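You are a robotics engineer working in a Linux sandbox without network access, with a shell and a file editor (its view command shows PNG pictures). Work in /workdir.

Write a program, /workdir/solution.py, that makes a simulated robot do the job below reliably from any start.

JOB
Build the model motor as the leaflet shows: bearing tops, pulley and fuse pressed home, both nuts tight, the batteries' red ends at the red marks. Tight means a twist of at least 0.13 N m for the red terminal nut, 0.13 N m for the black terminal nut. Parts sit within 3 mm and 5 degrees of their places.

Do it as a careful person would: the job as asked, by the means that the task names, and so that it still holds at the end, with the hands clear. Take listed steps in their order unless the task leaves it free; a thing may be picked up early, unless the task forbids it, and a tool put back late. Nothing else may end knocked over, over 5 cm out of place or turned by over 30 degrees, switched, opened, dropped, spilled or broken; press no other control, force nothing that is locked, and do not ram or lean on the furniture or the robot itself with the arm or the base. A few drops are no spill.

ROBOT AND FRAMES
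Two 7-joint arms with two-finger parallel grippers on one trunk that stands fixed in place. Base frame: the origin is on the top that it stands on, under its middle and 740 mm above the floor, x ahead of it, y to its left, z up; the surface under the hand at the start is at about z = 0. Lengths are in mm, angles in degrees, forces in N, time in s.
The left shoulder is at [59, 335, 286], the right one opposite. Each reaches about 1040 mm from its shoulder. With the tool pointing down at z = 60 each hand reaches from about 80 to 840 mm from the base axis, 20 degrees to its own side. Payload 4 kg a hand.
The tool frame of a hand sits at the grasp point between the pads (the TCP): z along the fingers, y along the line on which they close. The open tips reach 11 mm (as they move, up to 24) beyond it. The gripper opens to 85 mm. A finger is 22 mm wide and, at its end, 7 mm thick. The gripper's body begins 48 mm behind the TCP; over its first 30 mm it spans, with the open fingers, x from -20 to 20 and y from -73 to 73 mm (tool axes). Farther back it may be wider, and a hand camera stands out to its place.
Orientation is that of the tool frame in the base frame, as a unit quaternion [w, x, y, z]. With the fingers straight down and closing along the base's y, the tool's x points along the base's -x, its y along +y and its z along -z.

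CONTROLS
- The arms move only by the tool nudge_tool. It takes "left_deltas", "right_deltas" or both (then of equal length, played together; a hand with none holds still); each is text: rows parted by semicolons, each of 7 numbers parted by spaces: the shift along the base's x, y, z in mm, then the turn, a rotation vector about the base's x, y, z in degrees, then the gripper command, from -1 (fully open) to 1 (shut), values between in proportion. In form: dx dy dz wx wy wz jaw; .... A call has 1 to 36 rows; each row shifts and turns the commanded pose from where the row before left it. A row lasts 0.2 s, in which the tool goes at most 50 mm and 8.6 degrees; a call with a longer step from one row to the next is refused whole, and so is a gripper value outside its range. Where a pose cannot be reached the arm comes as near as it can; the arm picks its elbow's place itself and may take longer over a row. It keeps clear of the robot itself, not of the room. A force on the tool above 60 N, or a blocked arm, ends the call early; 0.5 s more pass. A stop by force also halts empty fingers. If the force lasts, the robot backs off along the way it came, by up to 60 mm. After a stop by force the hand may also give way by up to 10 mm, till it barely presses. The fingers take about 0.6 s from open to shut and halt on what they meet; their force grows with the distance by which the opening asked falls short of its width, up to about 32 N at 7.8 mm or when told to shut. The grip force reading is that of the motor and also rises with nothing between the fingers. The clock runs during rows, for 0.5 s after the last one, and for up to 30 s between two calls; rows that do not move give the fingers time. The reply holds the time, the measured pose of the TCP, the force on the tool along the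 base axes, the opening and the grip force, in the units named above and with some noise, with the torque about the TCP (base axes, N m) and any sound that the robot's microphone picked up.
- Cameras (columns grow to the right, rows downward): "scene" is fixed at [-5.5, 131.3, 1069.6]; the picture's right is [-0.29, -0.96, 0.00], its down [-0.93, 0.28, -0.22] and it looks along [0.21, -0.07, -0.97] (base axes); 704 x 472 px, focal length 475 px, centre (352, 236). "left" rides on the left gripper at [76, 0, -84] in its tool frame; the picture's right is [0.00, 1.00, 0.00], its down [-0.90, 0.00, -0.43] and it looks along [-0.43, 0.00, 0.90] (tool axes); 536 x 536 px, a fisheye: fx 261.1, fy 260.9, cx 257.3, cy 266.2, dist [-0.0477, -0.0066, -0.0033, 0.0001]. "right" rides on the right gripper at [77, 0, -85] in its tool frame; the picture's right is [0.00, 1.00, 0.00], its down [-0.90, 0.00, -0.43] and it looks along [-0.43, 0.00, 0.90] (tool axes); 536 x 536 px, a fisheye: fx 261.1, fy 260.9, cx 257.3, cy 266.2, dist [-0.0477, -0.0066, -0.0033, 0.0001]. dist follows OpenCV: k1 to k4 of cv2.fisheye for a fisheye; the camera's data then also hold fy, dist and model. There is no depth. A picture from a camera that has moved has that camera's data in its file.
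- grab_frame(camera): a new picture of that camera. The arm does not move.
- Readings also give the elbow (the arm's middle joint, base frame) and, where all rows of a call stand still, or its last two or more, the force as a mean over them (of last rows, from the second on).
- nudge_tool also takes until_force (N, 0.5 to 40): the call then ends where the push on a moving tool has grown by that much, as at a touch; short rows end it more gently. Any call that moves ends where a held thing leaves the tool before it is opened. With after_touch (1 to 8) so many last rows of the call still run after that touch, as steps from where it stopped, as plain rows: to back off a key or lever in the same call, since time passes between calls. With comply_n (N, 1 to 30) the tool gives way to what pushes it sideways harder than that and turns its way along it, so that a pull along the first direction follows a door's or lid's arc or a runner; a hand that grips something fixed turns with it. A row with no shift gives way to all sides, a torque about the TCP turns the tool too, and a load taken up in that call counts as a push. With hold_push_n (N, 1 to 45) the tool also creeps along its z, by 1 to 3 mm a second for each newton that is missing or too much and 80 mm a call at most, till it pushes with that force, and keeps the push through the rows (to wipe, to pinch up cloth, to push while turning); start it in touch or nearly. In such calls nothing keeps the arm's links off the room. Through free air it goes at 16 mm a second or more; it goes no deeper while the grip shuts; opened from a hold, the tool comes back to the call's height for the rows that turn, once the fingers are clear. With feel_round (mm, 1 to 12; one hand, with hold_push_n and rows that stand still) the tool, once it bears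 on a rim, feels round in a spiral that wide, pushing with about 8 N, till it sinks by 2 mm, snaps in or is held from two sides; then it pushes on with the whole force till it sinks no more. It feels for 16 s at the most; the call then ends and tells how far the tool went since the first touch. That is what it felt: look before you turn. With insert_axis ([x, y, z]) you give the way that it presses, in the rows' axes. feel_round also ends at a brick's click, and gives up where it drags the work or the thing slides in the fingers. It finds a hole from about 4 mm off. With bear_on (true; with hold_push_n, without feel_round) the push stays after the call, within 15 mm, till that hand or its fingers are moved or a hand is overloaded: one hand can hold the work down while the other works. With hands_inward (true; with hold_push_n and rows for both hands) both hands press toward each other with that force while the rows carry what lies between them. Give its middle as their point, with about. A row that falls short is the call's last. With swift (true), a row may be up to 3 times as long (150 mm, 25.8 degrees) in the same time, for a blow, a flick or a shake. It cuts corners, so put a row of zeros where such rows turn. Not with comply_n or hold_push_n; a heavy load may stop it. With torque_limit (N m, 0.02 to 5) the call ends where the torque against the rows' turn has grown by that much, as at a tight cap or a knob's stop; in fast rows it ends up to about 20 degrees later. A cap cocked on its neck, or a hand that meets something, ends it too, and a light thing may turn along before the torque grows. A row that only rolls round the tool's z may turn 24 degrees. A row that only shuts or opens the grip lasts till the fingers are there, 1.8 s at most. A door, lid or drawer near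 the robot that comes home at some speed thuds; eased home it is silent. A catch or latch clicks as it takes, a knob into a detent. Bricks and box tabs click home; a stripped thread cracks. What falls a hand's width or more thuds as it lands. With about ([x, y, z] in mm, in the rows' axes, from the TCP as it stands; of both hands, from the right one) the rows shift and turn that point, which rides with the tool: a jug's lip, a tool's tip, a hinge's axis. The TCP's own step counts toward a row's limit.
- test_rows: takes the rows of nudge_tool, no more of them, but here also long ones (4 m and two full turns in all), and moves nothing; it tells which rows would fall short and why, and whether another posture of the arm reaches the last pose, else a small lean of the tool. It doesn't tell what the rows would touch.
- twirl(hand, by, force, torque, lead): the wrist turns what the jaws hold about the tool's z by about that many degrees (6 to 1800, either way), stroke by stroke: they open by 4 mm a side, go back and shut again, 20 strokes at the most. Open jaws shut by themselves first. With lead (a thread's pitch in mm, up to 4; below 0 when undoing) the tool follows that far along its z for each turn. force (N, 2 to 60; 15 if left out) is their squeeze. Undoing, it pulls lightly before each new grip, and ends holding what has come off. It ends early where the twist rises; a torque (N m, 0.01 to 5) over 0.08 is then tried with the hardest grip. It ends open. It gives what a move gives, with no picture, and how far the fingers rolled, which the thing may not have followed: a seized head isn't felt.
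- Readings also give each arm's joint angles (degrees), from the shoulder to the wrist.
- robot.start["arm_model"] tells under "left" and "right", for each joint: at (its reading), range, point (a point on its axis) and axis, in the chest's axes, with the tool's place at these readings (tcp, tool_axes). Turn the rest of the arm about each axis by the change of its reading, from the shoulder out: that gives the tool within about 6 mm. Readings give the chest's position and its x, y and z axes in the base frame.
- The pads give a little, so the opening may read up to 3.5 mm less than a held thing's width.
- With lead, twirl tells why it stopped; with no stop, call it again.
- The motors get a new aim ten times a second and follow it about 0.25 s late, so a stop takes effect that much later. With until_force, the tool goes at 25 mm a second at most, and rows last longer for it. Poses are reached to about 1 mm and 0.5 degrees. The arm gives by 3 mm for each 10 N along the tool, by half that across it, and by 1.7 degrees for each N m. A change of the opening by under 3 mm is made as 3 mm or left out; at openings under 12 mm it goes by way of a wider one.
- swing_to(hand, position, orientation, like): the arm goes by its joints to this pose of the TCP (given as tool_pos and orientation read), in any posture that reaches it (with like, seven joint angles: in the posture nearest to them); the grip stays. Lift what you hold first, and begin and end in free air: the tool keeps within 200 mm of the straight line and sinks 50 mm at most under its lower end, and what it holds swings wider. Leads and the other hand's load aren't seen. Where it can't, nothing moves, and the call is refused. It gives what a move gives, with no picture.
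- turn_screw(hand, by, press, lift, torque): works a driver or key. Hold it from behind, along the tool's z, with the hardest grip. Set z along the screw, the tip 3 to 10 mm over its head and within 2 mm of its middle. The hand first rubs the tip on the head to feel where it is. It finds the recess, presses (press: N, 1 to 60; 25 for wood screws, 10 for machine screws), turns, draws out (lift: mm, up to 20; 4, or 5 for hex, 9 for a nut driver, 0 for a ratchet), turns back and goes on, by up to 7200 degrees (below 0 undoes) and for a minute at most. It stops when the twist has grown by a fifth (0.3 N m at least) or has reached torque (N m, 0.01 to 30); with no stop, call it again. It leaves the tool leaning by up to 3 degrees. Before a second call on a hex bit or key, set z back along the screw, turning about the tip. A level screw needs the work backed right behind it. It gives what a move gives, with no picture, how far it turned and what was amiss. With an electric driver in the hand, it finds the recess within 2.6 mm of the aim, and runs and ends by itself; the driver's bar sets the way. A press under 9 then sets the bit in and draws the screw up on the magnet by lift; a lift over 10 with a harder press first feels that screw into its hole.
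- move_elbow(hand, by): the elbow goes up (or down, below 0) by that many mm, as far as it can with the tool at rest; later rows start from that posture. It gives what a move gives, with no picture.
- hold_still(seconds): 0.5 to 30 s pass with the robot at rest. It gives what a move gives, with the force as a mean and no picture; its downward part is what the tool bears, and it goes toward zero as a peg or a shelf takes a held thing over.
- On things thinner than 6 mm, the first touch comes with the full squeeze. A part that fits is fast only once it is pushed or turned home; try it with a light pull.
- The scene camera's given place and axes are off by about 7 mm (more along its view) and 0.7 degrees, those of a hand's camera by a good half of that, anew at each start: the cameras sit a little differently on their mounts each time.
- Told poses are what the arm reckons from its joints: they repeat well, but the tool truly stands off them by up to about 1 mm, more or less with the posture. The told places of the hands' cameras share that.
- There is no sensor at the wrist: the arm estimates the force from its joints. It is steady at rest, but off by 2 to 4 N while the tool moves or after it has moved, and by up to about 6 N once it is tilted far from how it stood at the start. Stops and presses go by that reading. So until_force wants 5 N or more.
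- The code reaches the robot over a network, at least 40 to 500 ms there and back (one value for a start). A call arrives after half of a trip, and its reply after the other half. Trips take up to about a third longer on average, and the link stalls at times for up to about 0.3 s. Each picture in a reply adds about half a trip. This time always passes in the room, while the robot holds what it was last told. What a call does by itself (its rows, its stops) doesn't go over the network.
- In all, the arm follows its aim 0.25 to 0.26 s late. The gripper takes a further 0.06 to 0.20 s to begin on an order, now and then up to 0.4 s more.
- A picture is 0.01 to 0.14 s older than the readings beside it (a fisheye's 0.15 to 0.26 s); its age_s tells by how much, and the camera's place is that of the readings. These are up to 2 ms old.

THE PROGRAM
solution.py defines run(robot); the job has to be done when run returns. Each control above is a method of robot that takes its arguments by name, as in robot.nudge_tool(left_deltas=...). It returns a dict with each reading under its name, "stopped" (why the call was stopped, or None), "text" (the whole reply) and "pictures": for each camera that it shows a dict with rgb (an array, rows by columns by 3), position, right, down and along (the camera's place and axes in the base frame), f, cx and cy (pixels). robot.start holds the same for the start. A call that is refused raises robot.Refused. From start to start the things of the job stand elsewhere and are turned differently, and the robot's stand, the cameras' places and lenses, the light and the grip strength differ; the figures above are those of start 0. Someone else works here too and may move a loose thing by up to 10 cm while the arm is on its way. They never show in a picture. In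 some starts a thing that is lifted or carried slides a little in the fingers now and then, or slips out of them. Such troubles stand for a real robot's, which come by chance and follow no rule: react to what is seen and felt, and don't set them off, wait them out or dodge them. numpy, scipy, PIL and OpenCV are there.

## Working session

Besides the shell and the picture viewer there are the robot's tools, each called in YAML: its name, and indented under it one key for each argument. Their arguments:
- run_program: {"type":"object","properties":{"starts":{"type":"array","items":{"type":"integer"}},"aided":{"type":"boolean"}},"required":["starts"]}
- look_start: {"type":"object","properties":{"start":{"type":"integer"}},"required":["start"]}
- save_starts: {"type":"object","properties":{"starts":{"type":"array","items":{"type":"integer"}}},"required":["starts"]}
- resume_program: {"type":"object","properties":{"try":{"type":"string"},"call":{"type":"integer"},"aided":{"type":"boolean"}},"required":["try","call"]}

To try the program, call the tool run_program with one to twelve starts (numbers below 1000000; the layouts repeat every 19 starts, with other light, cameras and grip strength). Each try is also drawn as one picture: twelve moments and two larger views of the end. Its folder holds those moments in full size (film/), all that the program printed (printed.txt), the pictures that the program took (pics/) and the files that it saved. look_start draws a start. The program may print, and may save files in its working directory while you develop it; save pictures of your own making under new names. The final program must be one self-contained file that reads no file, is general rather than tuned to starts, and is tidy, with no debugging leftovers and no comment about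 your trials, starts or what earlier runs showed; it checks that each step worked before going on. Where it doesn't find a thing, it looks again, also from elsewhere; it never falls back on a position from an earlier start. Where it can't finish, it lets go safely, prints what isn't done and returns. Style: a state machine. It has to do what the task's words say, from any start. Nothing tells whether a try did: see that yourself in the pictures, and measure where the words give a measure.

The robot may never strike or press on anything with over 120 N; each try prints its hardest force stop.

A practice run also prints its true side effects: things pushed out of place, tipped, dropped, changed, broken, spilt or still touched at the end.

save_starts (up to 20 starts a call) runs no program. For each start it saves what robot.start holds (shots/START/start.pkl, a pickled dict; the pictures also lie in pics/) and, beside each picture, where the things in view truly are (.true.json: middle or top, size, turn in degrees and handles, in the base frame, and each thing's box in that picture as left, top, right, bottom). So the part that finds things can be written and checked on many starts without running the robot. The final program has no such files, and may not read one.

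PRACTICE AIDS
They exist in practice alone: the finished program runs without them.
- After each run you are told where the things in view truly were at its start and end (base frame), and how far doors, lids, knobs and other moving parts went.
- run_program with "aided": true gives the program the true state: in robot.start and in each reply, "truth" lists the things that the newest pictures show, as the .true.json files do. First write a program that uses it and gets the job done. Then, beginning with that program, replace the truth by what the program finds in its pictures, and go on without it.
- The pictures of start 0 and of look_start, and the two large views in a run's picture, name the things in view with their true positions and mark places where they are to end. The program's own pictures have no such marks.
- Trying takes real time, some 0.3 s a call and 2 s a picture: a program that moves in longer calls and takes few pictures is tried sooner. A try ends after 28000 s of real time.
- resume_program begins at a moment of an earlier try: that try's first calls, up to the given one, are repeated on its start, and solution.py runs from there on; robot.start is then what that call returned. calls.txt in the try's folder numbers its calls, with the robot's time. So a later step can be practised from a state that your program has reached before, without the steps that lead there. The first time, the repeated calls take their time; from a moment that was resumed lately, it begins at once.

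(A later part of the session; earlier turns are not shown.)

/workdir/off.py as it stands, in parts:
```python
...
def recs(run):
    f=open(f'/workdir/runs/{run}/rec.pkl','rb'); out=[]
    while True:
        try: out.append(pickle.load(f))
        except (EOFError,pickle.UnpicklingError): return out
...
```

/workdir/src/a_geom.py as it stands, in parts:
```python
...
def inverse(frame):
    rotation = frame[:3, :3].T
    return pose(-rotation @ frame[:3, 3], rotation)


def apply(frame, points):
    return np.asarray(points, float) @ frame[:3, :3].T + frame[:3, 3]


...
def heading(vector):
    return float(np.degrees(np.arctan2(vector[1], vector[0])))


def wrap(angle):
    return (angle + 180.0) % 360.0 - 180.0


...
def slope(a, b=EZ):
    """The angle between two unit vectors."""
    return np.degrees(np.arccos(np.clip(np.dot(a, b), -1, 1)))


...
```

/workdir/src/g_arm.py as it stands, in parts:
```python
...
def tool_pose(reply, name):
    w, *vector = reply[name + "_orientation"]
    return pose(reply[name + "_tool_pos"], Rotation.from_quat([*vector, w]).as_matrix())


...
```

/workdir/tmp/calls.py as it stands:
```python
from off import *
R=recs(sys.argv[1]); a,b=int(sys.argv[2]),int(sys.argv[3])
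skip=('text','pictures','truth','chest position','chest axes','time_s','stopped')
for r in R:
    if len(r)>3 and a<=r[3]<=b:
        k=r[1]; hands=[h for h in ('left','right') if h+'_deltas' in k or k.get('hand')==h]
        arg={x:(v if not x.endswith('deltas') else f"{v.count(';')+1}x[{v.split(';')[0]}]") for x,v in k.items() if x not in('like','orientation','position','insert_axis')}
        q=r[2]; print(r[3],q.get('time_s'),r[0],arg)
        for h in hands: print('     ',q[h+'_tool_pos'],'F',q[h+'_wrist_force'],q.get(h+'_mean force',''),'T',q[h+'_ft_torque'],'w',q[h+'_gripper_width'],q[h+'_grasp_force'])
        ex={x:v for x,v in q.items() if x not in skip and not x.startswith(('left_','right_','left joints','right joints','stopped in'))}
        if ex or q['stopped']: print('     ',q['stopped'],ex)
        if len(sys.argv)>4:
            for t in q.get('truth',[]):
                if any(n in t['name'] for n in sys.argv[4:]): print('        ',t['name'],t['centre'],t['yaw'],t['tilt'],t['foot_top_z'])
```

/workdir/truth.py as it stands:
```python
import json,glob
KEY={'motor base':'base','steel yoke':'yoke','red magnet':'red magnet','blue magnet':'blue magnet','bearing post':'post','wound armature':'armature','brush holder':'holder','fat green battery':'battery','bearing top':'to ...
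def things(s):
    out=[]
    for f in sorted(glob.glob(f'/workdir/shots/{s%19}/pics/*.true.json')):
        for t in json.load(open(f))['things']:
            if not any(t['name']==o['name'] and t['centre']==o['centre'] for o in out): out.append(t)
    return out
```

```bash
cd /workdir && cut -c1-220 runs/019_start20/log.txt
```

```text
[0 0s] == survey None
[21 17s] find_base [(0.78, array([268.,  40.,  -2.])), (0.78, array([267.,  38.,  -2.]))]
[72 68s] == take_stock None
[72 68s] stock [('brush holder', 0.49, array([ 284., -161.,   28.]))] []
[82 77s] stock [] []
[82 77s] == choose None
[82 78s] == sight yoke
[87 81s] refind (0.58, array([434.5, 218.9,  27.6]), array([0.7, 0.7]), 4.7)
[87 81s] steady [(0.6, 4.8), (0.7, 5.0)]
[87 81s]   T part err [ 0.5 -0.  -0.5] tilt 0 0
[87 81s] == prepare yoke
[87 81s] direct 0.6608355637135506
[87 81s] plan left 0.66 17.5 31 [0, 0] [-0.  29.6 39.1] None
[87 81s] == approach yoke
[93 84s] refind (0.61, array([434.4, 218.9,  27.8]), array([0.4, 0.6]), 5.0)
[93 84s] steady [(0.56, 5.0), (0.65, 5.1)]
[93 84s]   T part err [ 0.4  0.  -0.4] tilt 0 0
[93 84s] == pick yoke
[97 86s] closed 17.7 17.499999999999996 [-0.3  0.1 -0.1]
[97 86s]   T inhand [ 0.   0.2 -0.4] tilt 0 0
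[98 87s] == carry yoke
[102 93s] hold 0.56 [-0.7  -0.18 -0.05] [ 0.2  0.  -0.1]
[102 93s]   T inhand [-0.9 -0.1  0.4] tilt 0 0
[102 93s] base 0.76 [ 0.06  0.07 -0.14] 0.2
[103 94s] == insert yoke
[105 95s] hold 0.64 [-0.68 -0.1  -0.06] [ 0.1  0.1 -0.1]
[105 95s]   T inhand [-0.8 -0.  -0.1] tilt 0 0
[105 95s] base 0.8 [-0.28 -0.37  0.73] 0.9
[106 95s] lined [-0.16  0.36  0.22]
[107 96s] short -0.8 of 4.0 [-0.37 -0.16 -0.  ]
[109 97s] == verify yoke
[119 103s] base 0.76 [ 0.25  0.51 -0.55] 0.4
[119 103s] check yoke [(0.66, 0.6), (0.67, 0.9), (0.63, 0.8)] [-0.2  0.3 -0.1]
[119 103s] == choose yoke
[119 103s] == sight red magnet
[125 110s] refind (0.84, array([304. , 205.9,  17.3]), array([3.6, 2.6]), 1.8)
[125 110s] steady [(0.69, 1.6), (0.77, 0.0), (0.78, 5.0)]
[125 110s]   T part err [-0.1 -0.3 -0. ] tilt 0 0
[125 110s] == prepare red magnet
[125 110s] direct 0.3931861487072125
[125 110s] plan right 0.39 10.0 24 [0, 0] [ 0.   0.  46.2] None
[125 110s] == approach red magnet
[131 115s] refind (0.8, array([305.1, 205.6,  20.4]), array([0.5, 0.7]), 5.4)
[131 115s] steady [(0.71, 5.4), (0.82, 5.0)]
[131 115s]   T part err [ 0.2 -0.4  0. ] tilt 0 0
[131 115s] == pick red magnet
[135 117s] closed 9.9 10.0 [-0.3  0.2 -0.2]
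[135 117s]   T inhand [ 0.4 -0.1  0. ] tilt 1 0
[136 118s] == carry red magnet
[140 123s] hold 0.63 [-0.81 -0.03  0.  ] [ 0.1 -0.  -0. ]
[140 123s]   T inhand [-0.4  0.8 -0.2] tilt 1 1
[140 123s] base 0.73 [-0.09 -0.45  0.14] 0.5
[141 124s] == insert red magnet
[143 125s] hold 0.62 [-0.62 -0.03  0.  ] [ 0.1 -0.  -0. ]
[143 125s]   T inhand [ 0.4  0.2 -0.1] tilt 1 0
[143 125s] base 0.8 [0.19 0.14 0.23] 0.8
[144 126s] lined [ 0.14  0.29 -0.22]
[145 127s] short -0.7 of 9.3 [0.31 0.38 0.  ]
[147 128s] == verify red magnet
[155 133s] base 0.78 [ 0.1  -0.01 -0.44] 0.3
[155 133s] check red magnet [(0.81, 0.9), (0.81, 1.0), (0.61, 3.3)] [-0.6 -0.4 -0. ]
[155 133s] == choose red magnet
[155 133s] == sight blue magnet
[160 138s] refind (0.83, array([388.5, 372.7,  16.4]), array([4.9, 0.9]), 1.2)
[160 138s] steady [(0.72, 1.1), (0.83, 0.0), (0.81, 5.0)]
[160 138s]   T part err [-0.6  0.8 -5. ] tilt 0 0
[160 138s] == prepare blue magnet
[160 138s] direct 0.38972553809198973
[160 138s] plan left 0.39 10.0 24 [0, 0] [-0.   0.  46.2] None
[160 138s] == approach blue magnet
[166 142s] refind (0.83, array([388.8, 372.4,  18.9]), array([3.9, 0.4]), 3.8)
[166 142s] steady [(0.74, 3.8), (0.75, 0.0), (0.85, 5.0)]
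[166 142s]   T part err [ 0.1  0.3 -0. ] tilt 0 0
[166 142s] == prepare blue magnet
[166 142s] direct 0.38953883235062137
[166 142s] plan left 0.39 10.0 24 [0, 0] [-0.   0.  46.2] None
[166 142s] == approach blue magnet
[171 144s] refind (0.83, array([388.8, 372.4,  18.9]), array([1.2, 0.4]), 3.8)
[171 144s] steady [(0.72, 4.1), (0.7, 0.0), (0.85, 5.0)]
[171 144s]   T part err [ 0.1  0.3 -0. ] tilt 0 0
[171 144s] == pick blue magnet
[175 147s] closed 9.9 10.0 [0.2 0.3 0.4]
[175 147s]   T inhand [-0.1 -0.2 -0. ] tilt 0 0
[176 148s] == carry blue magnet
[180 151s] hold 0.72 [-0.74 -0.25  0.  ] [ 0.  -0.  -0.1]
[180 151s]   T inhand [-0.5  0.  -0.1] tilt 0 0
[180 152s] base 0.76 [-0.1   0.12  0.01] 0.3
[181 152s] == insert blue magnet
[183 154s] hold 0.8 [-0.6  -0.33  0.  ] [ 0.  -0.  -0.1]
[183 154s]   T inhand [-0.1 -0.3 -0.6] tilt 0 0
[183 154s] base 0.84 [-0.03 -0.18  0.18] 0.5
[184 154s] lined [-0.49  0.1  -0.13]
[185 155s] short 8.2 of 9.3 [-0.48  0.5   0.  ]
[186 158s] short -0.0 of 9.3 [-0.36  0.88  0.  ]
[188 159s] == verify blue magnet
[196 164s] base 0.76 [0.08 0.32 0.04] 0.5
[196 164s] check blue magnet [(0.73, 0.7), (0.64, 3.6), (0.61, 2.9)] [-0.7 -0.   0. ]
[196 164s] == choose blue magnet
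[196 164s] == sight rear post
[200 167s] refind (0.67, array([ 391.8, -222.3,   31.6]), array([2.6, 3.6]), 4.5)
[200 167s] steady [(0.5, 4.5), (0.5, 5.0)]
[200 167s]   T part err [-0.2  0.7  0.6] tilt 0 3
[200 167s] == prepare rear post
[200 167s] direct 0.39004372826276723
[200 167s] plan left 0.39 14.0 28 [3, 0] [ 0.  -0.  48.2] None
[200 167s] == approach rear post
[206 173s] refind (0.72, array([ 391.8, -222.2,   31. ]), array([0.6, 0.9]), 4.1)
[206 173s] steady [(0.55, 4.1), (0.64, 5.0)]
[206 173s]   T part err [0.5 0.4 0.4] tilt 0 0
[206 173s] == pick rear post
[210 175s] closed 14.0 14.0 [ 0.2 -1.   0.5]
[210 175s]   T inhand [0.4 0.3 0.4] tilt 1 0
[211 177s] == carry rear post
[215 189s] hold 0.56 [-0.32 -0.2   0.  ] [-0.1 -0.1 -0. ]
[215 189s]   T inhand [-0.5 -0.9 -0.6] tilt 0 0
[215 189s] base 0.68 [ 0.02  0.09 -0.46] 0.1
[216 190s] == insert rear post
[218 191s] hold 0.35 [ 0.92 -0.3   0.01] [-0.1 -0.  -0. ]
[218 191s]   T inhand [-0.4 -0.8 -0.3] tilt 0 0
[218 191s] base 0.78 [-0.12 -0.32  0.38] 0.5
[219 192s] lined [0.02 0.42 0.41]
[220 194s] short -0.7 of 9.0 [-0.31 -0.07 -0.  ]
[222 195s] == verify rear post
[230 201s] base 0.77 [-0.05  0.01  0.06] 0.5
[230 201s] check rear post [(0.53, 0.2), (0.54, 1.2), (0.54, 2.5)] [-0.1 -0.1  0. ]
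[230 201s] == choose rear post
[230 201s] == sight front post
[234 205s] refind (0.85, array([478.5, 272.8,  31.1]), array([1.6, 0.2]), 4.7)
[234 205s] steady [(0.73, 4.9), (0.85, 5.0)]
[234 205s]   T part err [ 0.4 -0.2  0.4] tilt 0 0
[234 205s] == prepare front post
[234 205s] direct 0.5901364180698011
[234 205s] plan left 0.59 14.0 28 [0, 0] [ 0.  -0.  48.2] None
[234 205s] == approach front post
[241 213s] refind (0.8, array([478.3, 272.9,  31.5]), array([0.1, 0.2]), 5.1)
[241 213s] steady [(0.66, 5.1), (0.78, 5.0)]
[241 213s]   T part err [ 0.3 -0.1  0.4] tilt 0 0
[241 213s] == pick front post
[245 216s] closed 14.0 14.0 [ 0.   0.4 -0.7]
[245 216s]   T inhand [ 0.3 -0.4  0.4] tilt 1 0
[246 217s] == carry front post
[250 228s] hold 0.54 [-0.69 -0.17  0.  ] [ 0.2 -0.1 -0.1]
[250 228s]   T inhand [-0.3 -0.1 -0. ] tilt 0 0
[250 228s] base 0.65 [ 0.08  0.7  -0.3 ] 0.2
[252 230s] == insert front post
[254 231s] hold 0.44 [ 2.86 -0.37  0.02] [ 0.1 -0.1 -0.2]
[254 231s]   T inhand [ 0.3 -0.7  3.5] tilt 0 0
[254 231s] base 0.71 [ 0.28 -0.48  0.44] 0.7
[255 232s] lined [-0.6  -0.13 -0.2 ]
[256 234s] short 3.9 of 9.0 [-0.5   0.04 -0.  ]
[257 239s] short 4.0 of 9.0 [-0.5   0.24  0.  ]
[258 256s] short 3.7 of 9.0 [-0.6   7.34  0.03]
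[259 271s] short 3.5 of 9.0 [-4.3  13.03  0.05]
[261 273s] TROUBLE the part would not go in
[261 273s] == recover front post
[262 274s] == set_down front post
[265 282s] hold 0.59 [ 1.1  -0.19  0.01] [ 0.1 -0.  -0.1]
[265 282s]   T inhand [-0.2  0.3  3.5] tilt 0 0
[267 285s] set 3.775501785651212
[269 286s] == choose front post
[269 286s] == sight front post
[275 289s] refind (0.68, array([126.7, -88.8,  28.1]), array([2.4, 1.9]), 1.4)
[275 289s] steady [(0.61, 1.3), (0.66, 0.0), (0.65, 5.0)]
[275 289s]   T part err [0.5 0.1 0.4] tilt 0 0
[275 289s] == prepare front post
[275 289s] direct -1.1786481064091352
[275 289s] plan left 0.32 14.0 28 [0, 0] [ 0.  -0.  48.2] None
[275 289s] == approach front post
[281 294s] refind (0.72, array([126.6, -88.9,  26.4]), array([0.2, 0.3]), -0.0)
[281 294s] steady [(0.58, -0.0), (0.68, -0.0)]
[281 294s]   T part err [0.5 0.1 0.4] tilt 0 0
[281 294s] == pick front post
[285 297s] closed 14.0 14.0 [-0.4  0.3  0. ]
[285 297s]   T inhand [ 0.4 -0.2  0.4] tilt 0 0
[286 298s] == carry front post
[290 301s] hold 0.58 [-0.75 -0.2  -0.  ] [ 0.  -0.2 -0. ]
[290 301s]   T inhand [ 0.2 -0.5 -0.8] tilt 0 0
[290 301s] base 0.43 [-0.14  0.58 -0.25] 0.4
[290 302s] base 0.67 [ 1.13  5.86 -0.57] 0.1
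[291 303s] == insert front post
[293 305s] hold 0.45 [ 0.68 -0.52 -0.  ] [ 0.1 -0.  -0.1]
[293 305s]   T inhand [-0.2 -0.7 -0.6] tilt 1 0
[293 305s] base 0.73 [ 0.13 -0.08  0.39] 0.5
[295 307s] lined [-0.92  0.15  1.02]
[296 307s] short 12.2 of 9.0 [-0.52  0.25  0.  ]
[297 323s] short 11.8 of 9.0 [-0.12 -0.25 -0.  ]
[298 338s] short 10.8 of 9.0 [-8.02  0.24 -0.01]
[299 354s] short 9.7 of 9.0 [-11.62   3.94  -0.  ]
[301 356s] TROUBLE the left arm fell 4 mm short: None
[301 356s] == recover front post
[302 357s] == set_down front post
[305 359s] hold 0.33 [-0.24 -0.38  0.01] [ 0.  -0.  -0.1]
[305 359s]   T inhand [-4.9 -1.1 10.2] tilt 1 0
[307 362s] set 9.862443316577322
[307 362s] TROUBLE the spot is not free
[307 362s] == recover front post
[308 362s] == set_down front post
[311 370s] hold 0.41 [-0.25 -0.33  0.01] [ 0.  -0.  -0.1]
[311 370s]   T inhand [-4.6  0.2  9.9] tilt 0 0
[313 372s] set 9.879301269012432
[313 372s] TROUBLE the spot is not free
[313 372s] == recover front post
[314 373s] TROUBLE the left arm fell 13 mm short: stopped in row 4 (left hand): the held thing left the tool; the commanded pose is now the measured one
[314 373s] == recover front post
[314 373s] == take_stock front post
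[314 373s] stock [] ['bearing post']
[329 381s] stock [] ['bearing post']
[344 389s] stock [] []
[344 389s] == choose front post
[344 389s] == sight front post
[349 393s] refind (0.76, array([441.6, -46.1,  26.7]), array([2.8, 2.2]), -0.1)
[349 394s] steady [(0.57, -0.1), (0.61, -0.0)]
[349 394s]   T part err [0.6 0.3 0.4] tilt 0 0
[349 394s] == prepare front post
[349 394s] direct -4.184080389528194
[349 394s] plan left 0.32 14.0 28 [0, 0] [ 0.  -0.  48.2] None
[349 394s] == approach front post
[355 398s] refind (0.74, array([441.4, -45.9,  27.3]), array([1.2, 1.2]), 0.6)
[355 398s] steady [(0.57, 0.6), (0.66, 0.0)]
[355 398s]   T part err [0.4 0.4 0.4] tilt 0 0
[355 398s] == pick front post
[359 400s] closed 14.0 14.0 [ 0.4 -0.5 -0.1]
[359 400s]   T inhand [0.3 0.2 0.4] tilt 0 0
[360 401s] == carry front post
[364 409s] hold 0.56 [-0.31  0.07  0.  ] [ 0.1 -0.1 -0. ]
[364 409s]   T inhand [-0.4 -0.4 -0.2] tilt 0 0
[364 409s] base 0.67 [-1.59 -2.78 -0.23] 0.2
[365 410s] == insert front post
[367 412s] hold 0.43 [ 1.89 -0.03 -0.  ] [ 0.   0.1 -0. ]
[367 412s]   T inhand [ 0.  -0.1 -0.4] tilt 0 0
[367 412s] base 0.73 [ 0.11 -0.2   0.41] 0.7
[368 412s] lined [-0.41  0.33  0.35]
[369 414s] short -0.3 of 9.0 [-0.52 -0.38 -0.  ]
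[372 416s] == verify front post
[380 421s] base 0.73 [-0.25  0.16 -0.09] 0.6
[380 421s] check front post [(0.61, 0.5), (0.62, 0.8), (0.6, 1.1)] [-0.2 -0.1  0. ]
[380 421s] == choose front post
[380 421s] == sight armature
[385 425s] refind (0.68, array([ 443. , -232.2,   29.3]), array([1.8, 0.6]), 10.6)
[385 425s] steady [(0.57, 10.6)]
[385 425s]   T part err [ 0.  -0.2  0.3] tilt 90 1
[385 425s] == prepare armature
[385 425s] direct 1.1736162942681332
[385 425s] plan right 1.17 15.8 30 [1, 0] [56.2  0.  17.7] None
[385 425s] == approach armature
[391 429s] refind (0.69, array([ 443.2, -232.1,   29.6]), array([0.3, 0.2]), 10.9)
[391 429s] steady [(0.58, 10.9)]
[391 429s]   T part err [ 0.2 -0.1  0.6] tilt 90 1
[391 429s] == pick armature
[395 431s] closed 15.6 15.8 [-0.5 -0.7 -0.3]
[395 431s]   T inhand [0.1 0.4 0.6] tilt 90 1
[396 432s] == carry armature
[400 437s] hold 0.6 [-0.63  0.05 -0.02] [ 0.  -0.4  0.2]
[400 437s]   T inhand [-0.6 -0.6  0.8] tilt 89 0
[400 437s] base 0.8 [ 0.12 -0.47 -0.31] 0.3
[401 438s] == insert armature
[403 439s] hold 0.65 [-0.58  0.11 -0.02] [ 0.  -0.4  0.3]
[403 439s]   T inhand [-1.5 -0.3  1. ] tilt 90 1
[403 439s] base 0.73 [ 0.17 -0.51  0.2 ] 0.5
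[404 440s] lined [-1.19 -0.25 -0.39]
[405 441s] short 0.3 of 6.5 [-0.57  0.24  0.  ]
[407 442s] == verify armature
[415 446s] base 0.73 [-0.41  0.27  0.06] 0.5
[415 447s] check armature [(0.65, 1.2), (0.66, 1.7), (0.64, 1.8)] [-0.8 -0.5  0.2]
[415 447s] == choose armature
[415 448s] == sight rear bearing top
[419 453s] refind (0.76, array([339.2, 262.8,  12.4]), array([1.7, 5.1]), 6.3)
[419 453s] steady [(0.73, 6.3), (0.85, 5.0)]
[419 453s]   T part err [ 0.4 -0.4  0.1] tilt 0 0
[419 453s] == prepare rear bearing top
[419 453s] direct 1.0424987721554408
[419 453s] plan right 1.04 32.6 47 [0, 0] [-3.  0. 27.] None
[419 453s] == approach rear bearing top
[425 458s] refind (0.7, array([339.3, 262.8,  11.8]), array([0.9, 0.8]), 5.7)
[425 458s] steady [(0.74, 5.7), (0.84, 5.2)]
[425 458s]   T part err [ 0.3 -0.3  0.2] tilt 0 0
[425 458s] == pick rear bearing top
[429 461s] closed 32.5 32.6 [-0.4  0.8 -0.7]
[429 461s]   T inhand [-0.4 -0.9 -0.8] tilt 0 0
[430 462s] == carry rear bearing top
[434 471s] hold 0.59 [-1.89  0.1  -0.01] [ 0. -0. -0.]
[434 471s]   T inhand [-0.6  0.3 -0.1] tilt 0 0
[434 471s] base 0.8 [ 0.18  0.45 -0.15] 0.4
[435 471s] == insert rear bearing top
[437 473s] hold 0.85 [-1.79  0.02 -0.02] [-0.  0. -0.]
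[437 473s]   T inhand [-0.3 -0.2 -0.3] tilt 0 0
[437 473s] base 0.76 [ 0.16 -0.14 -0.08] 0.3
[438 473s] lined [ 0.09 -0.38  0.45]
[439 474s] short 4.3 of 6.0 [0.27 0.   0.  ]
[440 477s] HEARD snap
[440 477s] short -1.7 of 6.0 [ 0.45 -0.31  0.  ]
[442 478s] == verify rear bearing top
[450 483s] base 0.78 [ 0.06 -0.18 -0.11] 0.2
[450 483s] check rear bearing top [(0.88, 0.2), (0.86, 0.5), (0.78, 1.1)] [ 0.1 -0.1 -0. ]
[450 483s] == choose rear bearing top
[450 484s] == sight front bearing top
[455 488s] refind (0.85, array([ 394.6, -168.3,   11.8]), array([1.1, 5.1]), 5.0)
[455 488s] steady [(0.81, 4.8), (0.83, 5.0)]
[455 488s]   T part err [0.6 0.4 0. ] tilt 0 0
[455 488s] == prepare front bearing top
[455 488s] direct 0.9641433503135696
[455 488s] plan left 0.96 13.0 27 [0, 0] [ 0. -0. 33.] None
[455 488s] == approach front bearing top
[461 493s] refind (0.79, array([ 394.4, -168.4,   12. ]), array([1.2, 4.4]), 5.5)
[461 493s] steady [(0.73, 5.7), (0.78, 5.1)]
[461 493s]   T part err [0.5 0.2 0.1] tilt 0 0
[461 493s] == pick front bearing top
[465 496s] closed 0.0 13.0 [ 0.9  1.4 -3.2]
[467 497s] TROUBLE the fingers did not close on the part
[467 497s] == recover front bearing top
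[468 498s] == take_stock front bearing top
[468 498s] stock [] []
[468 498s] == choose front bearing top
[468 498s] == sight front bearing top
[473 502s] refind (0.83, array([ 394.6, -170.5,   12.2]), array([1.8, 2.9]), 5.8)
[473 502s] steady [(0.79, 5.6), (0.88, 5.0)]
[473 502s]   T part err [ 0.7 -0.5  0. ] tilt 0 0
[473 502s] == prepare front bearing top
[473 503s] direct 0.9638363665871496
[473 503s] plan left 0.96 13.0 27 [0, 0] [ 0. -0. 33.] None
[473 503s] == approach front bearing top
[479 507s] refind (0.77, array([ 394.7, -170.4,   11.2]), array([0.4, 2.6]), 4.9)
[479 507s] steady [(0.77, 5.0), (0.87, 5.0)]
[479 507s]   T part err [ 0.7 -0.7  0.1] tilt 0 0
[479 507s] == pick front bearing top
[483 510s] closed 12.7 13.0 [ 0.8 -0.6  0.5]
[483 510s]   T inhand [-0.6 -0.   0.1] tilt 1 0
[484 511s] == carry front bearing top
[488 517s] hold 0.77 [-1.21 -0.02 -0.01] [ 0.  -0.1 -0.1]
[488 517s]   T inhand [-0.8 -0.7 -0.8] tilt 1 0
[488 517s] base 0.63 [-0.19  0.74 -0.02] 0.1
[489 518s] == insert front bearing top
[491 519s] hold 0.77 [-1.19 -0.02 -0.01] [ 0.  -0.1 -0.1]
[491 519s]   T inhand [-1.  -0.7 -0.8] tilt 1 0
[491 519s] base 0.67 [ 0.12 -0.03  0.4 ] 0.5
[492 520s] lined [-1.    0.55 -0.3 ]
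[493 521s] short 0.3 of 6.0 [-0.41 -0.98 -0.  ]
[494 544s] short 0.2 of 6.0 [ 0.08 -0.98 -0.  ]
[497 546s] == verify front bearing top
[505 551s] base 0.73 [-0.07 -0.08 -0.36] 0.2
[505 551s] check front bearing top [(0.81, 0.2), (0.9, 0.4), (0.9, 0.4)] [-0.3  0.1  0.2]
[505 551s] == choose front bearing top
[505 551s] == press front bearing top
[509 554s] base 0.77 [ 0.2  -0.12 -0.24] -0.1
[512 557s] HEARD snap
[512 557s] pressed True 0.31005585402306224
[513 558s] == verify front bearing top
[521 563s] base 0.74 [-0.46  0.13  0.17] 0.1
[521 563s] check front bearing top [(0.85, 0.3), (0.86, 0.6), (0.8, 0.8)] [-0.3 -0.2  0. ]
[521 563s] == choose front bearing top
[521 565s] == sight pulley
[526 570s] refind (0.85, array([ 389. , -318.1,   11.3]), array([1.4, 2.8]), 4.0)
[526 570s] steady [(0.74, 3.1), (0.79, 5.0)]
[526 570s]   T part err [ 0.2  0.  -0.4] tilt 0 0
[526 570s] == prepare pulley
[526 573s] direct 4.633946299493845
[526 574s] stage [-1.  0.  0.] [450.  35.   0.] 0.78 4.8
[526 574s] stage [-1.  0.  0.] [ 96. 107.   0.] 0.78 3.93
[526 575s] stage [-1.  0.  0.] [ 147. -256.    0.] 1.85 None
[526 575s] stage [-1.  0.  0.] [ 147. -256.    0.] 1.85 None
[526 576s] plan right 3.93 32.0 46 [45, 45] [ -9.6   0.  -14.8] STAGE
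[526 576s] Traceback (most recent call last):
  File "/workdir/dev.py", line 82, in main
    job.run(st)
    ~~~~~~~^^^^
  File "/workdir/core.py", line 1950, in run
    trace('state', self, state)
    ~~~~~^^^^^^^^^^^^^^^^^^^^^^
  File "/workdir/dev.py", line 63, in trace
    Pk(open(f'ck/{r.n:04d}_{count[0]:03d}.pkl','wb')).dump((job,st.__name__)); r.log('==',st.__name__,job.step and job.step.name)
    ~~~~~~~~~~~~~~~~~~~~~~~~~~~~~~~~~~~~~~~~~~~~~~~~~~~~~~^^^^^^^^^^^^^^^^^^^
AttributeError: Can't get local object 'table_station.<locals>.path'
```

```bash
cd /workdir && grep -v "== \|steady\|refind\|T part" runs/019_start19/log.txt | cut -c1-200 | head -150
```

```text
[21 17s] find_base [(0.8, array([278.,  36.,  -4.])), (0.82, array([276.,  35.,  -4.])), (0.23, array([ 325., -267.,   -4.])), (0.17, array([ 329., -250.,   -3.]))]
[72 67s] stock [('brush holder', 0.59, array([ 284., -160.,   31.])), ('black nut', 0.55, array([ 341., -160.,   10.]))] []
[82 76s] stock [('black nut', 0.55, array([ 341., -160.,   10.]))] []
[92 82s] stock [('black nut', 0.54, array([ 188., -279.,   12.]))] []
[103 91s] stock [] []
[112 97s] direct 0.657897370854961
[112 97s] plan right 0.66 17.5 31 [0, 0] [ 0.  29.6 39.1] None
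[122 102s] closed 17.6 17.499999999999996 [ 0.1 -0.8  0.4]
[122 102s]   T inhand [-0.9 -0.3 -0.5] tilt 0 0
[128 111s] hold 0.35 [2.43 0.15 0.05] [ 0.3 -0.1  0.2]
[128 111s]   T inhand [0.8 1.  5.2] tilt 0 0
[128 111s] base 0.74 [-0.65  1.32 -0.23] -0.2
[131 113s] hold 0.39 [ 2.41 -0.15  0.08] [ 0.4 -0.1  0.4]
[131 113s]   T inhand [0.7 1.2 4.7] tilt 0 0
[131 113s] base 0.79 [-0.05 -0.22  0.44] 0.2
[132 114s] lined [ 0.2  -0.17 -0.18]
[133 115s] short 5.4 of 4.0 [ 0.2  -0.17 -0.  ]
[134 127s] short 4.8 of 4.0 [0.4  0.53 0.  ]
[135 141s] short 4.5 of 4.0 [ 6.1  -0.97 -0.01]
[136 154s] short 4.3 of 4.0 [ 5.5   0.63 -0.01]
[138 156s] TROUBLE the part would not go in
[142 159s] hold 0.44 [1.21 0.02 0.03] [0.  0.1 0.5]
[142 159s]   T inhand [0.5 1.4 3.5] tilt 1 0
[144 161s] set 8.133078756623515
[152 169s] direct -0.8429257710648328
[152 169s] plan left 0.66 17.5 31 [0, 0] [-0.  29.6 39.1] None
[162 174s] closed 17.6 17.499999999999996 [ 0.6 -0.3 -0.1]
[162 174s]   T inhand [-0.  -0.7 -0.5] tilt 0 0
[167 184s] hold 0.61 [0.09 0.59 0.02] [0.1 0.2 0.1]
[167 184s]   T inhand [ 0.4  0.7 -0.3] tilt 1 1
[167 184s] base 0.48 [ 2.94  0.98 -0.64] -0.4
[167 184s] base 0.75 [ 7.27 -0.64 -0.31] -0.1
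[170 186s] hold 0.61 [0.09 0.59 0.03] [-0.   0.2  0.2]
[170 186s]   T inhand [ 0.7  0.2 -0.5] tilt 0 1
[170 186s] base 0.8 [0.09 0.25 0.41] 0.3
[171 187s] lined [-0.1  -0.49 -0.22]
[172 188s] short -0.5 of 4.0 [ 0.28 -0.18  0.  ]
[185 196s] base 0.81 [ 0.05 -0.5  -0.58] -0.3
[185 196s] check yoke [(0.65, 0.4), (0.65, 0.8), (0.6, 1.1)] [-0.   0.1 -0.1]
[190 200s] direct 0.5732234470421144
[190 200s] plan left 0.57 10.0 24 [0, 0] [ 0.   0.  46.2] None
[196 206s] direct 0.5595832109261469
[196 206s] plan left 0.56 10.0 24 [0, 0] [ 0.   0.  46.2] None
[205 210s] closed 10.1 10.0 [-0.3 -0.2  0.1]
[205 210s]   T inhand [0.2 0.5 0. ] tilt 0 0
[210 219s] hold 0.66 [0.38 0.38 0.01] [ 0.1 -0.   0.1]
[210 219s]   T inhand [ 0.6  0.7 -0.5] tilt 0 0
[210 219s] base 0.76 [0.23 0.12 0.1 ] -0.2
[213 221s] hold 0.77 [0.09 0.41 0.  ] [ 0.  -0.   0.1]
[213 221s]   T inhand [0.2 1.  0.5] tilt 0 0
[213 221s] base 0.82 [-0.36  0.    0.26] 0.1
[214 222s] lined [ 0.01 -1.07 -0.18]
[215 223s] short 3.7 of 9.3 [ 0.2  -0.88 -0.  ]
[216 238s] short 3.3 of 9.3 [ 1.2  -2.48 -0.  ]
[217 252s] short 3.0 of 9.3 [0.7  0.62 0.  ]
[218 266s] short 2.4 of 9.3 [0.7  0.82 0.  ]
[229 272s] base 0.74 [-1.72 -3.36 -0.05] 0.1
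[229 272s] check red magnet [(0.6, 0.8), (0.44, 5.4), (0.61, 1.5)] [ 0.5  0.2 -0. ]
[237 279s] direct 0.7119464177020637
[237 279s] plan right 0.71 10.0 24 [0, 0] [ 0.   0.  46.2] None
[242 281s] TROUBLE the right arm fell 4 mm short: None
[243 282s] stock [] []
[248 285s] direct 0.7479494291427997
[248 285s] plan right 0.75 10.0 24 [0, 0] [ 0.   0.  46.2] None
[259 290s] closed 10.1 10.0 [-0.7 -0.7  1.1]
[259 290s]   T inhand [-1.6  0.7 -0. ] tilt 1 0
[265 295s] hold 0.76 [-0.9   0.29  0.  ] [ 0.  -0.   0.1]
[265 295s]   T inhand [ 0.   1.3 -0.4] tilt 1 0
[265 295s] base 0.78 [-0.53  1.17 -0.27] -0.2
[268 298s] hold 0.25 [ 2.86 -0.04  0.  ] [-0.  0. -0.]
[268 298s]   T inhand [ 0.2  1.4 -1.1] tilt 1 0
[268 298s] base 0.78 [-0.04 -0.15  0.37] 0.1
[269 298s] lined [-0.32 -0.05  0.33]
[270 299s] short -0.4 of 9.3 [0.37 0.35 0.  ]
[280 306s] base 0.78 [-0.31  0.2  -0.22] -0.1
[280 306s] check blue magnet [(0.71, 0.8), (0.72, 1.1), (0.66, 1.0)] [-0.4  0.  -0. ]
[284 309s] direct 0.4327409735651773
[284 309s] plan right 0.43 14.0 28 [3, 0] [ 0.   0.  48.2] None
[294 314s] closed 14.0 14.0 [0.5 0.4 1. ]
[294 314s]   T inhand [-0.8  1.   0.4] tilt 0 0
[299 319s] hold 0.58 [-0.05  0.33  0.01] [-0.1 -0.2  0.1]
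[299 319s]   T inhand [-1.3  1.7  0.1] tilt 1 1
[299 319s] base 0.8 [0.12 0.65 0.57] 0.5
[302 321s] hold 0.47 [0.06 0.35 0.01] [-0.1 -0.1  0.1]
[302 321s]   T inhand [-1.2  1.1 -0.8] tilt 0 0
[302 321s] base 0.76 [ 0.11 -0.64 -0.17] 0.3
[303 322s] lined [ 0.74 -0.81 -0.16]
[304 324s] short 0.0 of 9.0 [-0.17 -0.33 -0.  ]
[314 331s] base 0.79 [-0.02 -0.04 -0.72] -0.4
[314 331s] check rear post [(0.54, 0.7), (0.58, 2.4), (0.57, 2.7)] [-0.6  0.4 -0. ]
[319 338s] direct 0.32758089234291676
[319 338s] plan left 0.33 14.0 28 [0, 0] [ 0.   0.  48.2] None
[330 345s] closed 14.0 14.0 [-0.1 -0.4  0. ]
[330 345s]   T inhand [ 0.4  0.6 -0.6] tilt 1 0
[335 354s] hold 0.57 [0.51 0.42 0.01] [-0.2 -0.1  0.1]
[335 354s]   T inhand [0.4 0.7 0.5] tilt 0 1
[335 354s] base 0.71 [ 0.6  -0.93  0.29] -0.1
[338 357s] hold 0.39 [2.12 0.29 0.01] [-0.   0.   0.1]
[338 357s]   T inhand [ 0.5  0.5 -0.4] tilt 0 0
[338 357s] base 0.73 [-0.02 -0.07  0.29] 0.2
[339 357s] lined [0.88 0.08 0.25]
[340 358s] short 7.5 of 9.0 [-0.02 -0.1   0.  ]
[341 374s] short -0.6 of 9.0 [ 0.37 -0.26  0.  ]
[352 382s] base 0.77 [ 0.24 -0.12 -0.21] -0.0
[352 382s] check front post [(0.65, 0.7), (0.66, 1.1), (0.63, 1.9)] [0.3 0.2 0. ]
[357 385s] direct 1.1747334043977928
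[357 385s] plan right 1.17 15.8 30 [1, 0] [56.2  0.  17.7] None
[368 391s] closed 15.7 15.8 [ 1.   0.7 -0.1]
[368 391s]   T inhand [-0.9  0.   0.2] tilt 90 1
[373 395s] hold 0.6 [-0.31  0.22 -0.01] [-0.  -0.5 -0.4]
[373 395s]   T inhand [-1.2 -0.6 -0. ] tilt 89 0
[373 395s] base 0.78 [-0.63  0.95 -0.33] -0.3
[376 397s] hold 0.6 [-0.23  0.28 -0.01] [ 0.  -0.4 -0.3]
[376 397s]   T inhand [-0.9 -0.6 -0.3] tilt 90 0
[376 397s] base 0.74 [-0.1   0.01  0.16] -0.2
[377 397s] lined [0.81 0.48 0.18]
[378 399s] short 0.7 of 6.5 [-0.3  -0.12 -0.  ]
[388 405s] base 0.78 [ 0.06  0.07 -0.21] -0.4
[388 405s] check armature [(0.68, 0.8), (0.68, 1.3), (0.68, 1.3)] [-0.4 -0.4  0.2]
[394 411s] direct 0.97440565268071
[394 411s] plan left 0.97 32.6 47 [0, 0] [ 0.  0. 27.] None
[405 415s] closed 32.4 32.6 [-0.1  0.3 -0.7]
[405 415s]   T inhand [0.  0.3 0. ] tilt 1 0
[410 422s] hold 0.6 [-0.02  0.54 -0.  ] [ 0.1 -0.  -0.1]
[410 422s]   T inhand [ 0.1  0.4 -0.4] tilt 1 0
[410 422s] base 0.78 [ 0.47 -1.22  0.1 ] -0.3
[413 424s] hold 0.75 [ 0.06  0.52 -0.01] [ 0.1  0.  -0.1]
[413 424s]   T inhand [ 0.7  1.  -0.6] tilt 1 0
[413 424s] base 0.74 [0.09 0.01 0.17] -0.1
[414 425s] lined [ 0.84 -0.45  0.04]
[415 426s] short 4.5 of 6.0 [ 0.03 -1.03  0.  ]
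[416 443s] short 0.8 of 6.0 [ 1.42 -1.32  0.01]
[427 449s] base 0.78 [0.09 0.08 0.24] 0.1
[427 449s] check rear bearing top [(0.72, 0.7), (0.78, 0.6), (0.77, 0.9)] [-0.  -0.1  0.2]
[431 454s] base 0.76 [-0.15 -0.22  0.1 ] 0.2
[434 457s] HEARD snap
[434 457s] pressed True 0.04891272350457143
[443 463s] base 0.76 [ 0.08  0.18 -0.29] -0.1
[443 463s] check rear bearing top [(0.92, 0.9), (0.92, 1.0), (0.92, 0.9)] [ 0.4  0.1 -0. ]
[449 469s] direct 1.0393540678611581
[449 469s] plan right 1.04 13.0 27 [0, 0] [ 0.  0. 33.] None
[459 474s] closed 13.1 13.0 [ 0.3 -0.1  1. ]
[459 474s]   T inhand [ 2.  -0.2  0.1] tilt 2 0
[465 483s] hold 0.79 [ 0.28  0.21 -0.  ] [ 0.  -0.1  0. ]
[465 483s]   T inhand [-0.1  0.9 -0.4] tilt 2 0
[465 483s] base 0.7 [-0.39  1.7   0.23] 0.2
[468 485s] hold 0.76 [ 0.27  0.23 -0.  ] [ 0.  -0.1  0. ]
[468 485s]   T inhand [-0.4  0.6 -0.9] tilt 2 0
[468 485s] base 0.69 [-0.22 -0.16  0.06] 0.2
[469 486s] lined [ 0.24 -0.04 -0.08]
```

```bash
cd /workdir && ./py tmp/calls.py 019_start20 250 261 "bearing post" "motor base" | cut -c1-230
```

```text
250 None grab_frame {'camera': 'left'}
      None {'taken': ''}
         motor base [270.0, 41.0, 34.0] 167.0 0 [0.0, 67.0]
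         bearing post [205.0, 28.0, 141.0] -13.0 0 [115.0, 168.0]
         bearing post [325.0, 2.0, 41.0] 168.0 0 [15.0, 67.0]
251 498.2 nudge_tool {'left_deltas': '7x[-0.060 0.204 -12.020 0.024 -0.005 0.068 1.000]'}
      [203.1, 30.4, 80.1] F [-3.1, 2.3, 0.5]  T [-0.28, -0.42, 0.15] w 14.0 33.0
         motor base [270.0, 41.0, 34.0] 167.0 0 [0.0, 67.0]
         bearing post [203.0, 31.0, 54.0] -12.0 0 [27.0, 80.0]
         bearing post [325.0, 2.0, 41.0] 168.0 0 [15.0, 67.0]
252 499.1 nudge_tool {'left_deltas': '1x[1.569 -0.681 -0.767 0.220 -0.124 -0.539 1.000]'}
      [205.0, 29.4, 79.1] F [-3.2, 2.7, 0.5]  T [-0.38, -0.47, 0.09] w 14.0 32.7
         motor base [270.0, 41.0, 34.0] 167.0 0 [0.0, 67.0]
         bearing post [205.0, 30.0, 53.0] -12.0 0 [26.0, 79.0]
         bearing post [325.0, 2.0, 41.0] 168.0 0 [15.0, 67.0]
253 500.4 hold_still {'seconds': 0.5}
         motor base [270.0, 41.0, 34.0] 167.0 0 [0.0, 67.0]
         bearing post [205.0, 30.0, 53.0] -12.0 0 [26.0, 79.0]
         bearing post [325.0, 2.0, 41.0] 168.0 0 [15.0, 67.0]
254 None grab_frame {'camera': 'left'}
      None {'taken': ''}
         motor base [270.0, 41.0, 34.0] 167.0 0 [0.0, 67.0]
         bearing post [205.0, 30.0, 53.0] -12.0 0 [26.0, 79.0]
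         bearing post [325.0, 2.0, 41.0] 168.0 0 [15.0, 67.0]
255 501.6 nudge_tool {'left_deltas': '1x[-1.027 -0.479 -3.298 -0.302 -0.044 0.092 1.000]'}
      [204.0, 28.8, 75.5] F [-1.1, 1.9, 1.4]  T [-0.26, -0.07, 0.17] w 14.0 32.6
         motor base [270.0, 41.0, 34.0] 167.0 0 [0.0, 67.0]
         bearing post [204.0, 29.0, 49.0] -12.0 0 [23.0, 76.0]
         bearing post [325.0, 2.0, 41.0] 168.0 0 [15.0, 67.0]
256 504.0 nudge_tool {'left_deltas': '9x[0.067 0.021 -1.534 -0.018 0.004 0.009 1.000]', 'until_force': 6.0}
      [204.1, 29.0, 67.6] F [-2.4, 0.2, 2.3]  T [-0.04, -0.21, 0.13] w 14.0 32.8
      stopped in row 8 (left hand): the force on the tool changed by as much as was asked; the commanded pose now lies on the row's line, as far along as the tool got {}
         motor base [270.0, 41.0, 34.0] 167.0 0 [0.0, 67.0]
         bearing post [204.0, 29.0, 41.0] -12.0 0 [15.0, 68.0]
         bearing post [325.0, 2.0, 41.0] 168.0 0 [15.0, 67.0]
257 510.5 nudge_tool {'left_deltas': '3x[0.000 0.000 0.000 0.000 0.000 0.000 1.000]', 'hold_push_n': 8, 'feel_round': 2.5}
      [204.1, 29.2, 67.7] F [-1.3, 2.6, 0.8] [-3.87, 2.05, 8.75] T [-0.27, -0.28, 0.09] w 14.0 32.8
      stopped in row 3 (left hand): it sank and bears again, or is held from two sides; the commanded pose is now the measured one {'the left tool went since the first touch': [-0.1, 0.1, 0.2]}
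         motor base [271.0, 42.0, 34.0] 167.0 0 [0.0, 67.0]
         bearing post [204.0, 30.0, 41.0] -12.0 1 [15.0, 68.0]
         bearing post [326.0, 2.0, 41.0] 167.0 0 [15.0, 67.0]
258 527.8 nudge_tool {'left_deltas': '3x[0.000 0.000 0.000 0.000 0.000 0.000 1.000]', 'hold_push_n': 8, 'feel_round': 4}
      [204.0, 36.3, 67.4] F [-2.4, 1.9, 7.5] [-3.16, 1.35, 7.77] T [-0.1, -0.56, 0.0] w 14.0 33.0
      None {'the left tool went since the first touch': [-0.2, 7.1, -0.1]}
         motor base [271.0, 46.0, 34.0] 166.0 0 [0.0, 67.0]
         bearing post [204.0, 37.0, 41.0] -15.0 1 [15.0, 68.0]
         bearing post [324.0, 6.0, 41.0] 166.0 0 [15.0, 67.0]
259 544.7 nudge_tool {'left_deltas': '3x[0.000 0.000 0.000 0.000 0.000 0.000 1.000]', 'hold_push_n': 8, 'feel_round': 5.5}
      [200.3, 42.0, 67.2] F [-7.9, 1.0, 8.4] [-2.18, 0.87, 8.13] T [-0.03, -0.1, 0.04] w 14.0 32.5
      None {'the left tool went since the first touch': [-3.4, 5.8, -0.1]}
         motor base [267.0, 51.0, 34.0] 165.0 0 [0.0, 67.0]
         bearing post [201.0, 42.0, 41.0] -15.0 0 [15.0, 67.0]
         bearing post [320.0, 9.0, 41.0] 165.0 0 [15.0, 67.0]
260 546.6 nudge_tool {'left_deltas': '6x[0.715 -2.184 2.583 -0.028 0.006 0.544 1.000]'}
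      [208.0, 29.3, 79.6] F [-2.7, 2.5, 0.9]  T [-0.4, -0.32, 0.05] w 14.0 32.9
         motor base [272.0, 47.0, 34.0] 167.0 0 [0.0, 67.0]
         bearing post [209.0, 30.0, 53.0] -12.0 1 [27.0, 80.0]
         bearing post [326.0, 8.0, 41.0] 167.0 0 [15.0, 67.0]
261 547.5 nudge_tool {'left_deltas': '1x[-3.409 -0.402 3.096 -0.347 0.630 0.081 1.000]'}
      [204.3, 28.9, 83.1] F [-1.8, 2.1, -0.8]  T [-0.32, -0.19, -0.01] w 14.0 32.3
         motor base [272.0, 47.0, 34.0] 167.0 0 [0.0, 67.0]
         bearing post [204.0, 29.0, 57.0] -12.0 0 [30.0, 83.0]
         bearing post [326.0, 8.0, 41.0] 167.0 0 [15.0, 67.0]
```

```bash
cd /workdir && cat > tmp/slips.py <<'EOF'
from off import *
for run in sys.argv[1:]:
    R=[r for r in recs(run) if len(r)>3]; prev={}
    print('##',run)
    for r in R:
        q=r[2]
        if 'left_tool_pos' not in q: continue
        for h in ('left','right'):
            if q[h+'_grasp_force']>20 and q[h+'_gripper_width']>2 and q.get('truth'):
                T=tool_pose(q,h); ts=[t for t in q['truth'] if t['name']!='motor base']
                if not ts: continue
                t=min(ts,key=lambda t:np.linalg.norm(T[:3,3]-t['centre']) if h not in prev or t['name']==prev[h][2] else 1e9)
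                l=apply(inverse(T),t['centre'])
                if np.linalg.norm(l)>70: prev.pop(h,None); continue
                yaw=wrap(t['yaw']-heading(T[:3,1]))
                if h in prev:
                    d=l-prev[h][0]
                    if np.linalg.norm(d)>2.4 or abs(t['tilt']-prev[h][3])>2 and abs(slope(-T[:3,2])-prev[h][5])<2: print(r[3],r[0],h,t['name'],'d',np.round(d,1),'world',np.round(T[:3,:3]@d,1),'tilt',prev[h][3],t['tilt'],'yaw',round(wrap(yaw-prev[h][4])),'lean',round(slope(-T[:3,2])),'z',T[2,3],{k:str(v)[:30] for k,v in r[1].items() if k not in('like','orientation','position','hand')},'t',q['time_s']-prev[h][6], (q['stopped'] or '')[:70],q.get('heard'))
                prev[h]=(l,r[3],t['name'],t['tilt'],yaw,slope(-T[:3,2]),q['time_s'])
            else:
                if h in prev and 'left the tool' in str(q['stopped']): print(r[3],r[0],h,prev[h][2],'LOST',q['stopped'],q.get('heard'))
                prev.pop(h,None)
EOF
./py tmp/slips.py 019_start20 019_start19 2>&1 | cut -c1-330; ./py tmp/calls.py 019_start20 293 297 "bearing post" | cut -c1-200;  ./py tmp/calls.py 019_start20 312 314 "bearing post" | cut -c1-200
```

```text
## 019_start20
251 nudge_tool left bearing post d [ 0.8 -0.6  3.5] world [-0.4  0.9 -3.5] tilt 0 0 yaw 0 lean 0 z 80.1 {'left_deltas': '-0.060 0.204 -12.020 0.024 -0.'} t 2.599999999999966  None
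314 nudge_tool left bearing post LOST stopped in row 4 (left hand): the held thing left the tool; the commanded pose is now the measured one None
## 019_start19
124 nudge_tool right steel yoke d [0.  0.1 5.2] world [-0.   0.1 -5.2] tilt 0 0 yaw 0 lean 0 z 152.3 {'right_deltas': '0.000 0.000 28.334 0.000 0.000'} t 1.1999999999999886  None
144 nudge_tool right steel yoke d [ 0.3 -0.2  4.3] world [ 0.3  0.2 -4.3] tilt 0 0 yaw 0 lean 0 z 47.1 {'right_deltas': '-0.029 0.008 -1.244 -0.011 -0.', 'until_force': '6.0'} t 3.7000000000000455 stopped in row 15 (right hand): the force on the tool changed by as mu None
215 nudge_tool left red magnet d [-0.3 -0.5  2.6] world [-0.1  0.6 -2.6] tilt 0 2 yaw 0 lean 0 z 92.6 {'left_deltas': '0.001 0.120 -1.569 0.025 0.003', 'until_force': '6.0'} t 2.2000000000000455 stopped in row 8 (left hand): the force on the tool changed by as much None
217 nudge_tool left red magnet d [ 1.2  1.5 -1.3] world [ 0.5 -1.8  1.3] tilt 1 5 yaw 0 lean 1 z 91.9 {'left_deltas': '0.000 0.000 0.000 0.000 0.000 ', 'hold_push_n': '8', 'feel_round': '4', 'insert_axis': '[0.0014990729037546167, 0.0008'} t 16.700000000000045  None
293 None grab_frame {'camera': 'left'}
      None {'taken': ''}
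         bearing post [206.0, 35.0, 57.0] 167.0 1 [30.0, 83.0]
         bearing post [326.0, 8.0, 41.0] 167.0 0 [15.0, 67.0]
294 611.9 nudge_tool {'left_deltas': '1x[-0.840 0.177 -3.315 -0.255 0.077 0.273 1.000]'}
      [205.1, 36.2, 74.7] F [-2.4, 0.8, 1.9]  T [-0.1, -0.29, 0.05] w 14.0 0.1
         bearing post [204.0, 33.0, 43.0] 167.0 7 [15.0, 72.0]
         bearing post [326.0, 8.0, 41.0] 167.0 0 [15.0, 67.0]
295 612.8 nudge_tool {'left_deltas': '1x[0.421 -1.447 0.081 -0.008 0.054 -0.330 1.000]'}
      [204.6, 34.9, 75.8] F [-2.0, 1.9, 1.2]  T [-0.21, -0.29, 0.0] w 14.0 33.0
         bearing post [205.0, 33.0, 44.0] 168.0 6 [15.0, 72.0]
         bearing post [326.0, 8.0, 41.0] 167.0 0 [15.0, 67.0]
296 614.2 nudge_tool {'left_deltas': '10x[0.093 -0.012 -1.502 0.001 0.022 -0.033 1.000]', 'until_force': 6.0}
      [205.0, 35.0, 75.0] F [-1.9, 1.7, 1.1]  T [-0.21, -0.3, 0.1] w 14.0 32.7
      stopped in row 3 (left hand): the force on the tool changed by as much as was asked; the commanded pose now lies on the row's line, as far along as the tool got {}
         bearing post [205.0, 33.0, 43.0] 167.0 6 [15.0, 71.0]
         bearing post [326.0, 8.0, 41.0] 167.0 0 [15.0, 67.0]
297 631.5 nudge_tool {'left_deltas': '3x[0.000 0.000 0.000 0.000 0.000 0.000 1.000]', 'hold_push_n': 8, 'feel_round': 2.5}
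      [205.4, 34.5, 74.6] F [-4.9, -3.1, 5.2] [-2.85, 4.6, 7.88] T [-0.41, 0.04, 0.1] w 14.0 32.9
      None {'the left tool went since the first touch': [0.3, -0.5, -0.3]}
         bearing post [205.0, 32.0, 42.0] 167.0 5 [14.0, 70.0]
         bearing post [326.0, 7.0, 41.0] 167.0 0 [15.0, 67.0]
312 691.6 nudge_tool {'left_deltas': '3x[0.094 0.191 -31.167 -0.031 0.048 -0.026 1.000]'}
      [441.1, -41.8, 69.1] F [-3.0, 0.9, 1.4]  T [-0.06, -0.36, 0.06] w 14.0 32.9
         bearing post [441.0, -38.0, 38.0] -6.0 0 [11.0, 64.0]
         bearing post [325.0, 5.0, 41.0] 167.0 0 [15.0, 67.0]
313 695.1 nudge_tool {'left_deltas': '20x[0.011 -0.040 -1.248 -0.006 -0.003 -0.008 1.000]', 'until_force': 6.0}
      [442.0, -41.6, 58.0] F [-1.9, 0.8, 2.4]  T [-0.09, -0.26, 0.06] w 14.0 32.9
      stopped in row 14 (left hand): the force on the tool changed by as much as was asked; the commanded pose now lies on the row's line, as far along as the tool got {}
         bearing post [442.0, -38.0, 27.0] -6.0 0 [0.0, 53.0]
         bearing post [325.0, 5.0, 41.0] 167.0 0 [15.0, 67.0]
314 696.5 nudge_tool {'left_deltas': '4x[0.000 0.000 26.282 0.000 0.000 0.000 1.000]'}
      [441.2, -41.7, 150.3] F [-2.4, 1.3, 0.3]  T [-0.19, -0.42, -0.04] w 0.0 25.1
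      stopped in row 4 (left hand): the held thing left the tool; the commanded pose is now the measured one {}
         bearing post [441.0, -46.0, 27.0] -6.0 1 [0.0, 53.0]
         bearing post [325.0, 5.0, 41.0] 167.0 0 [15.0, 67.0]
```

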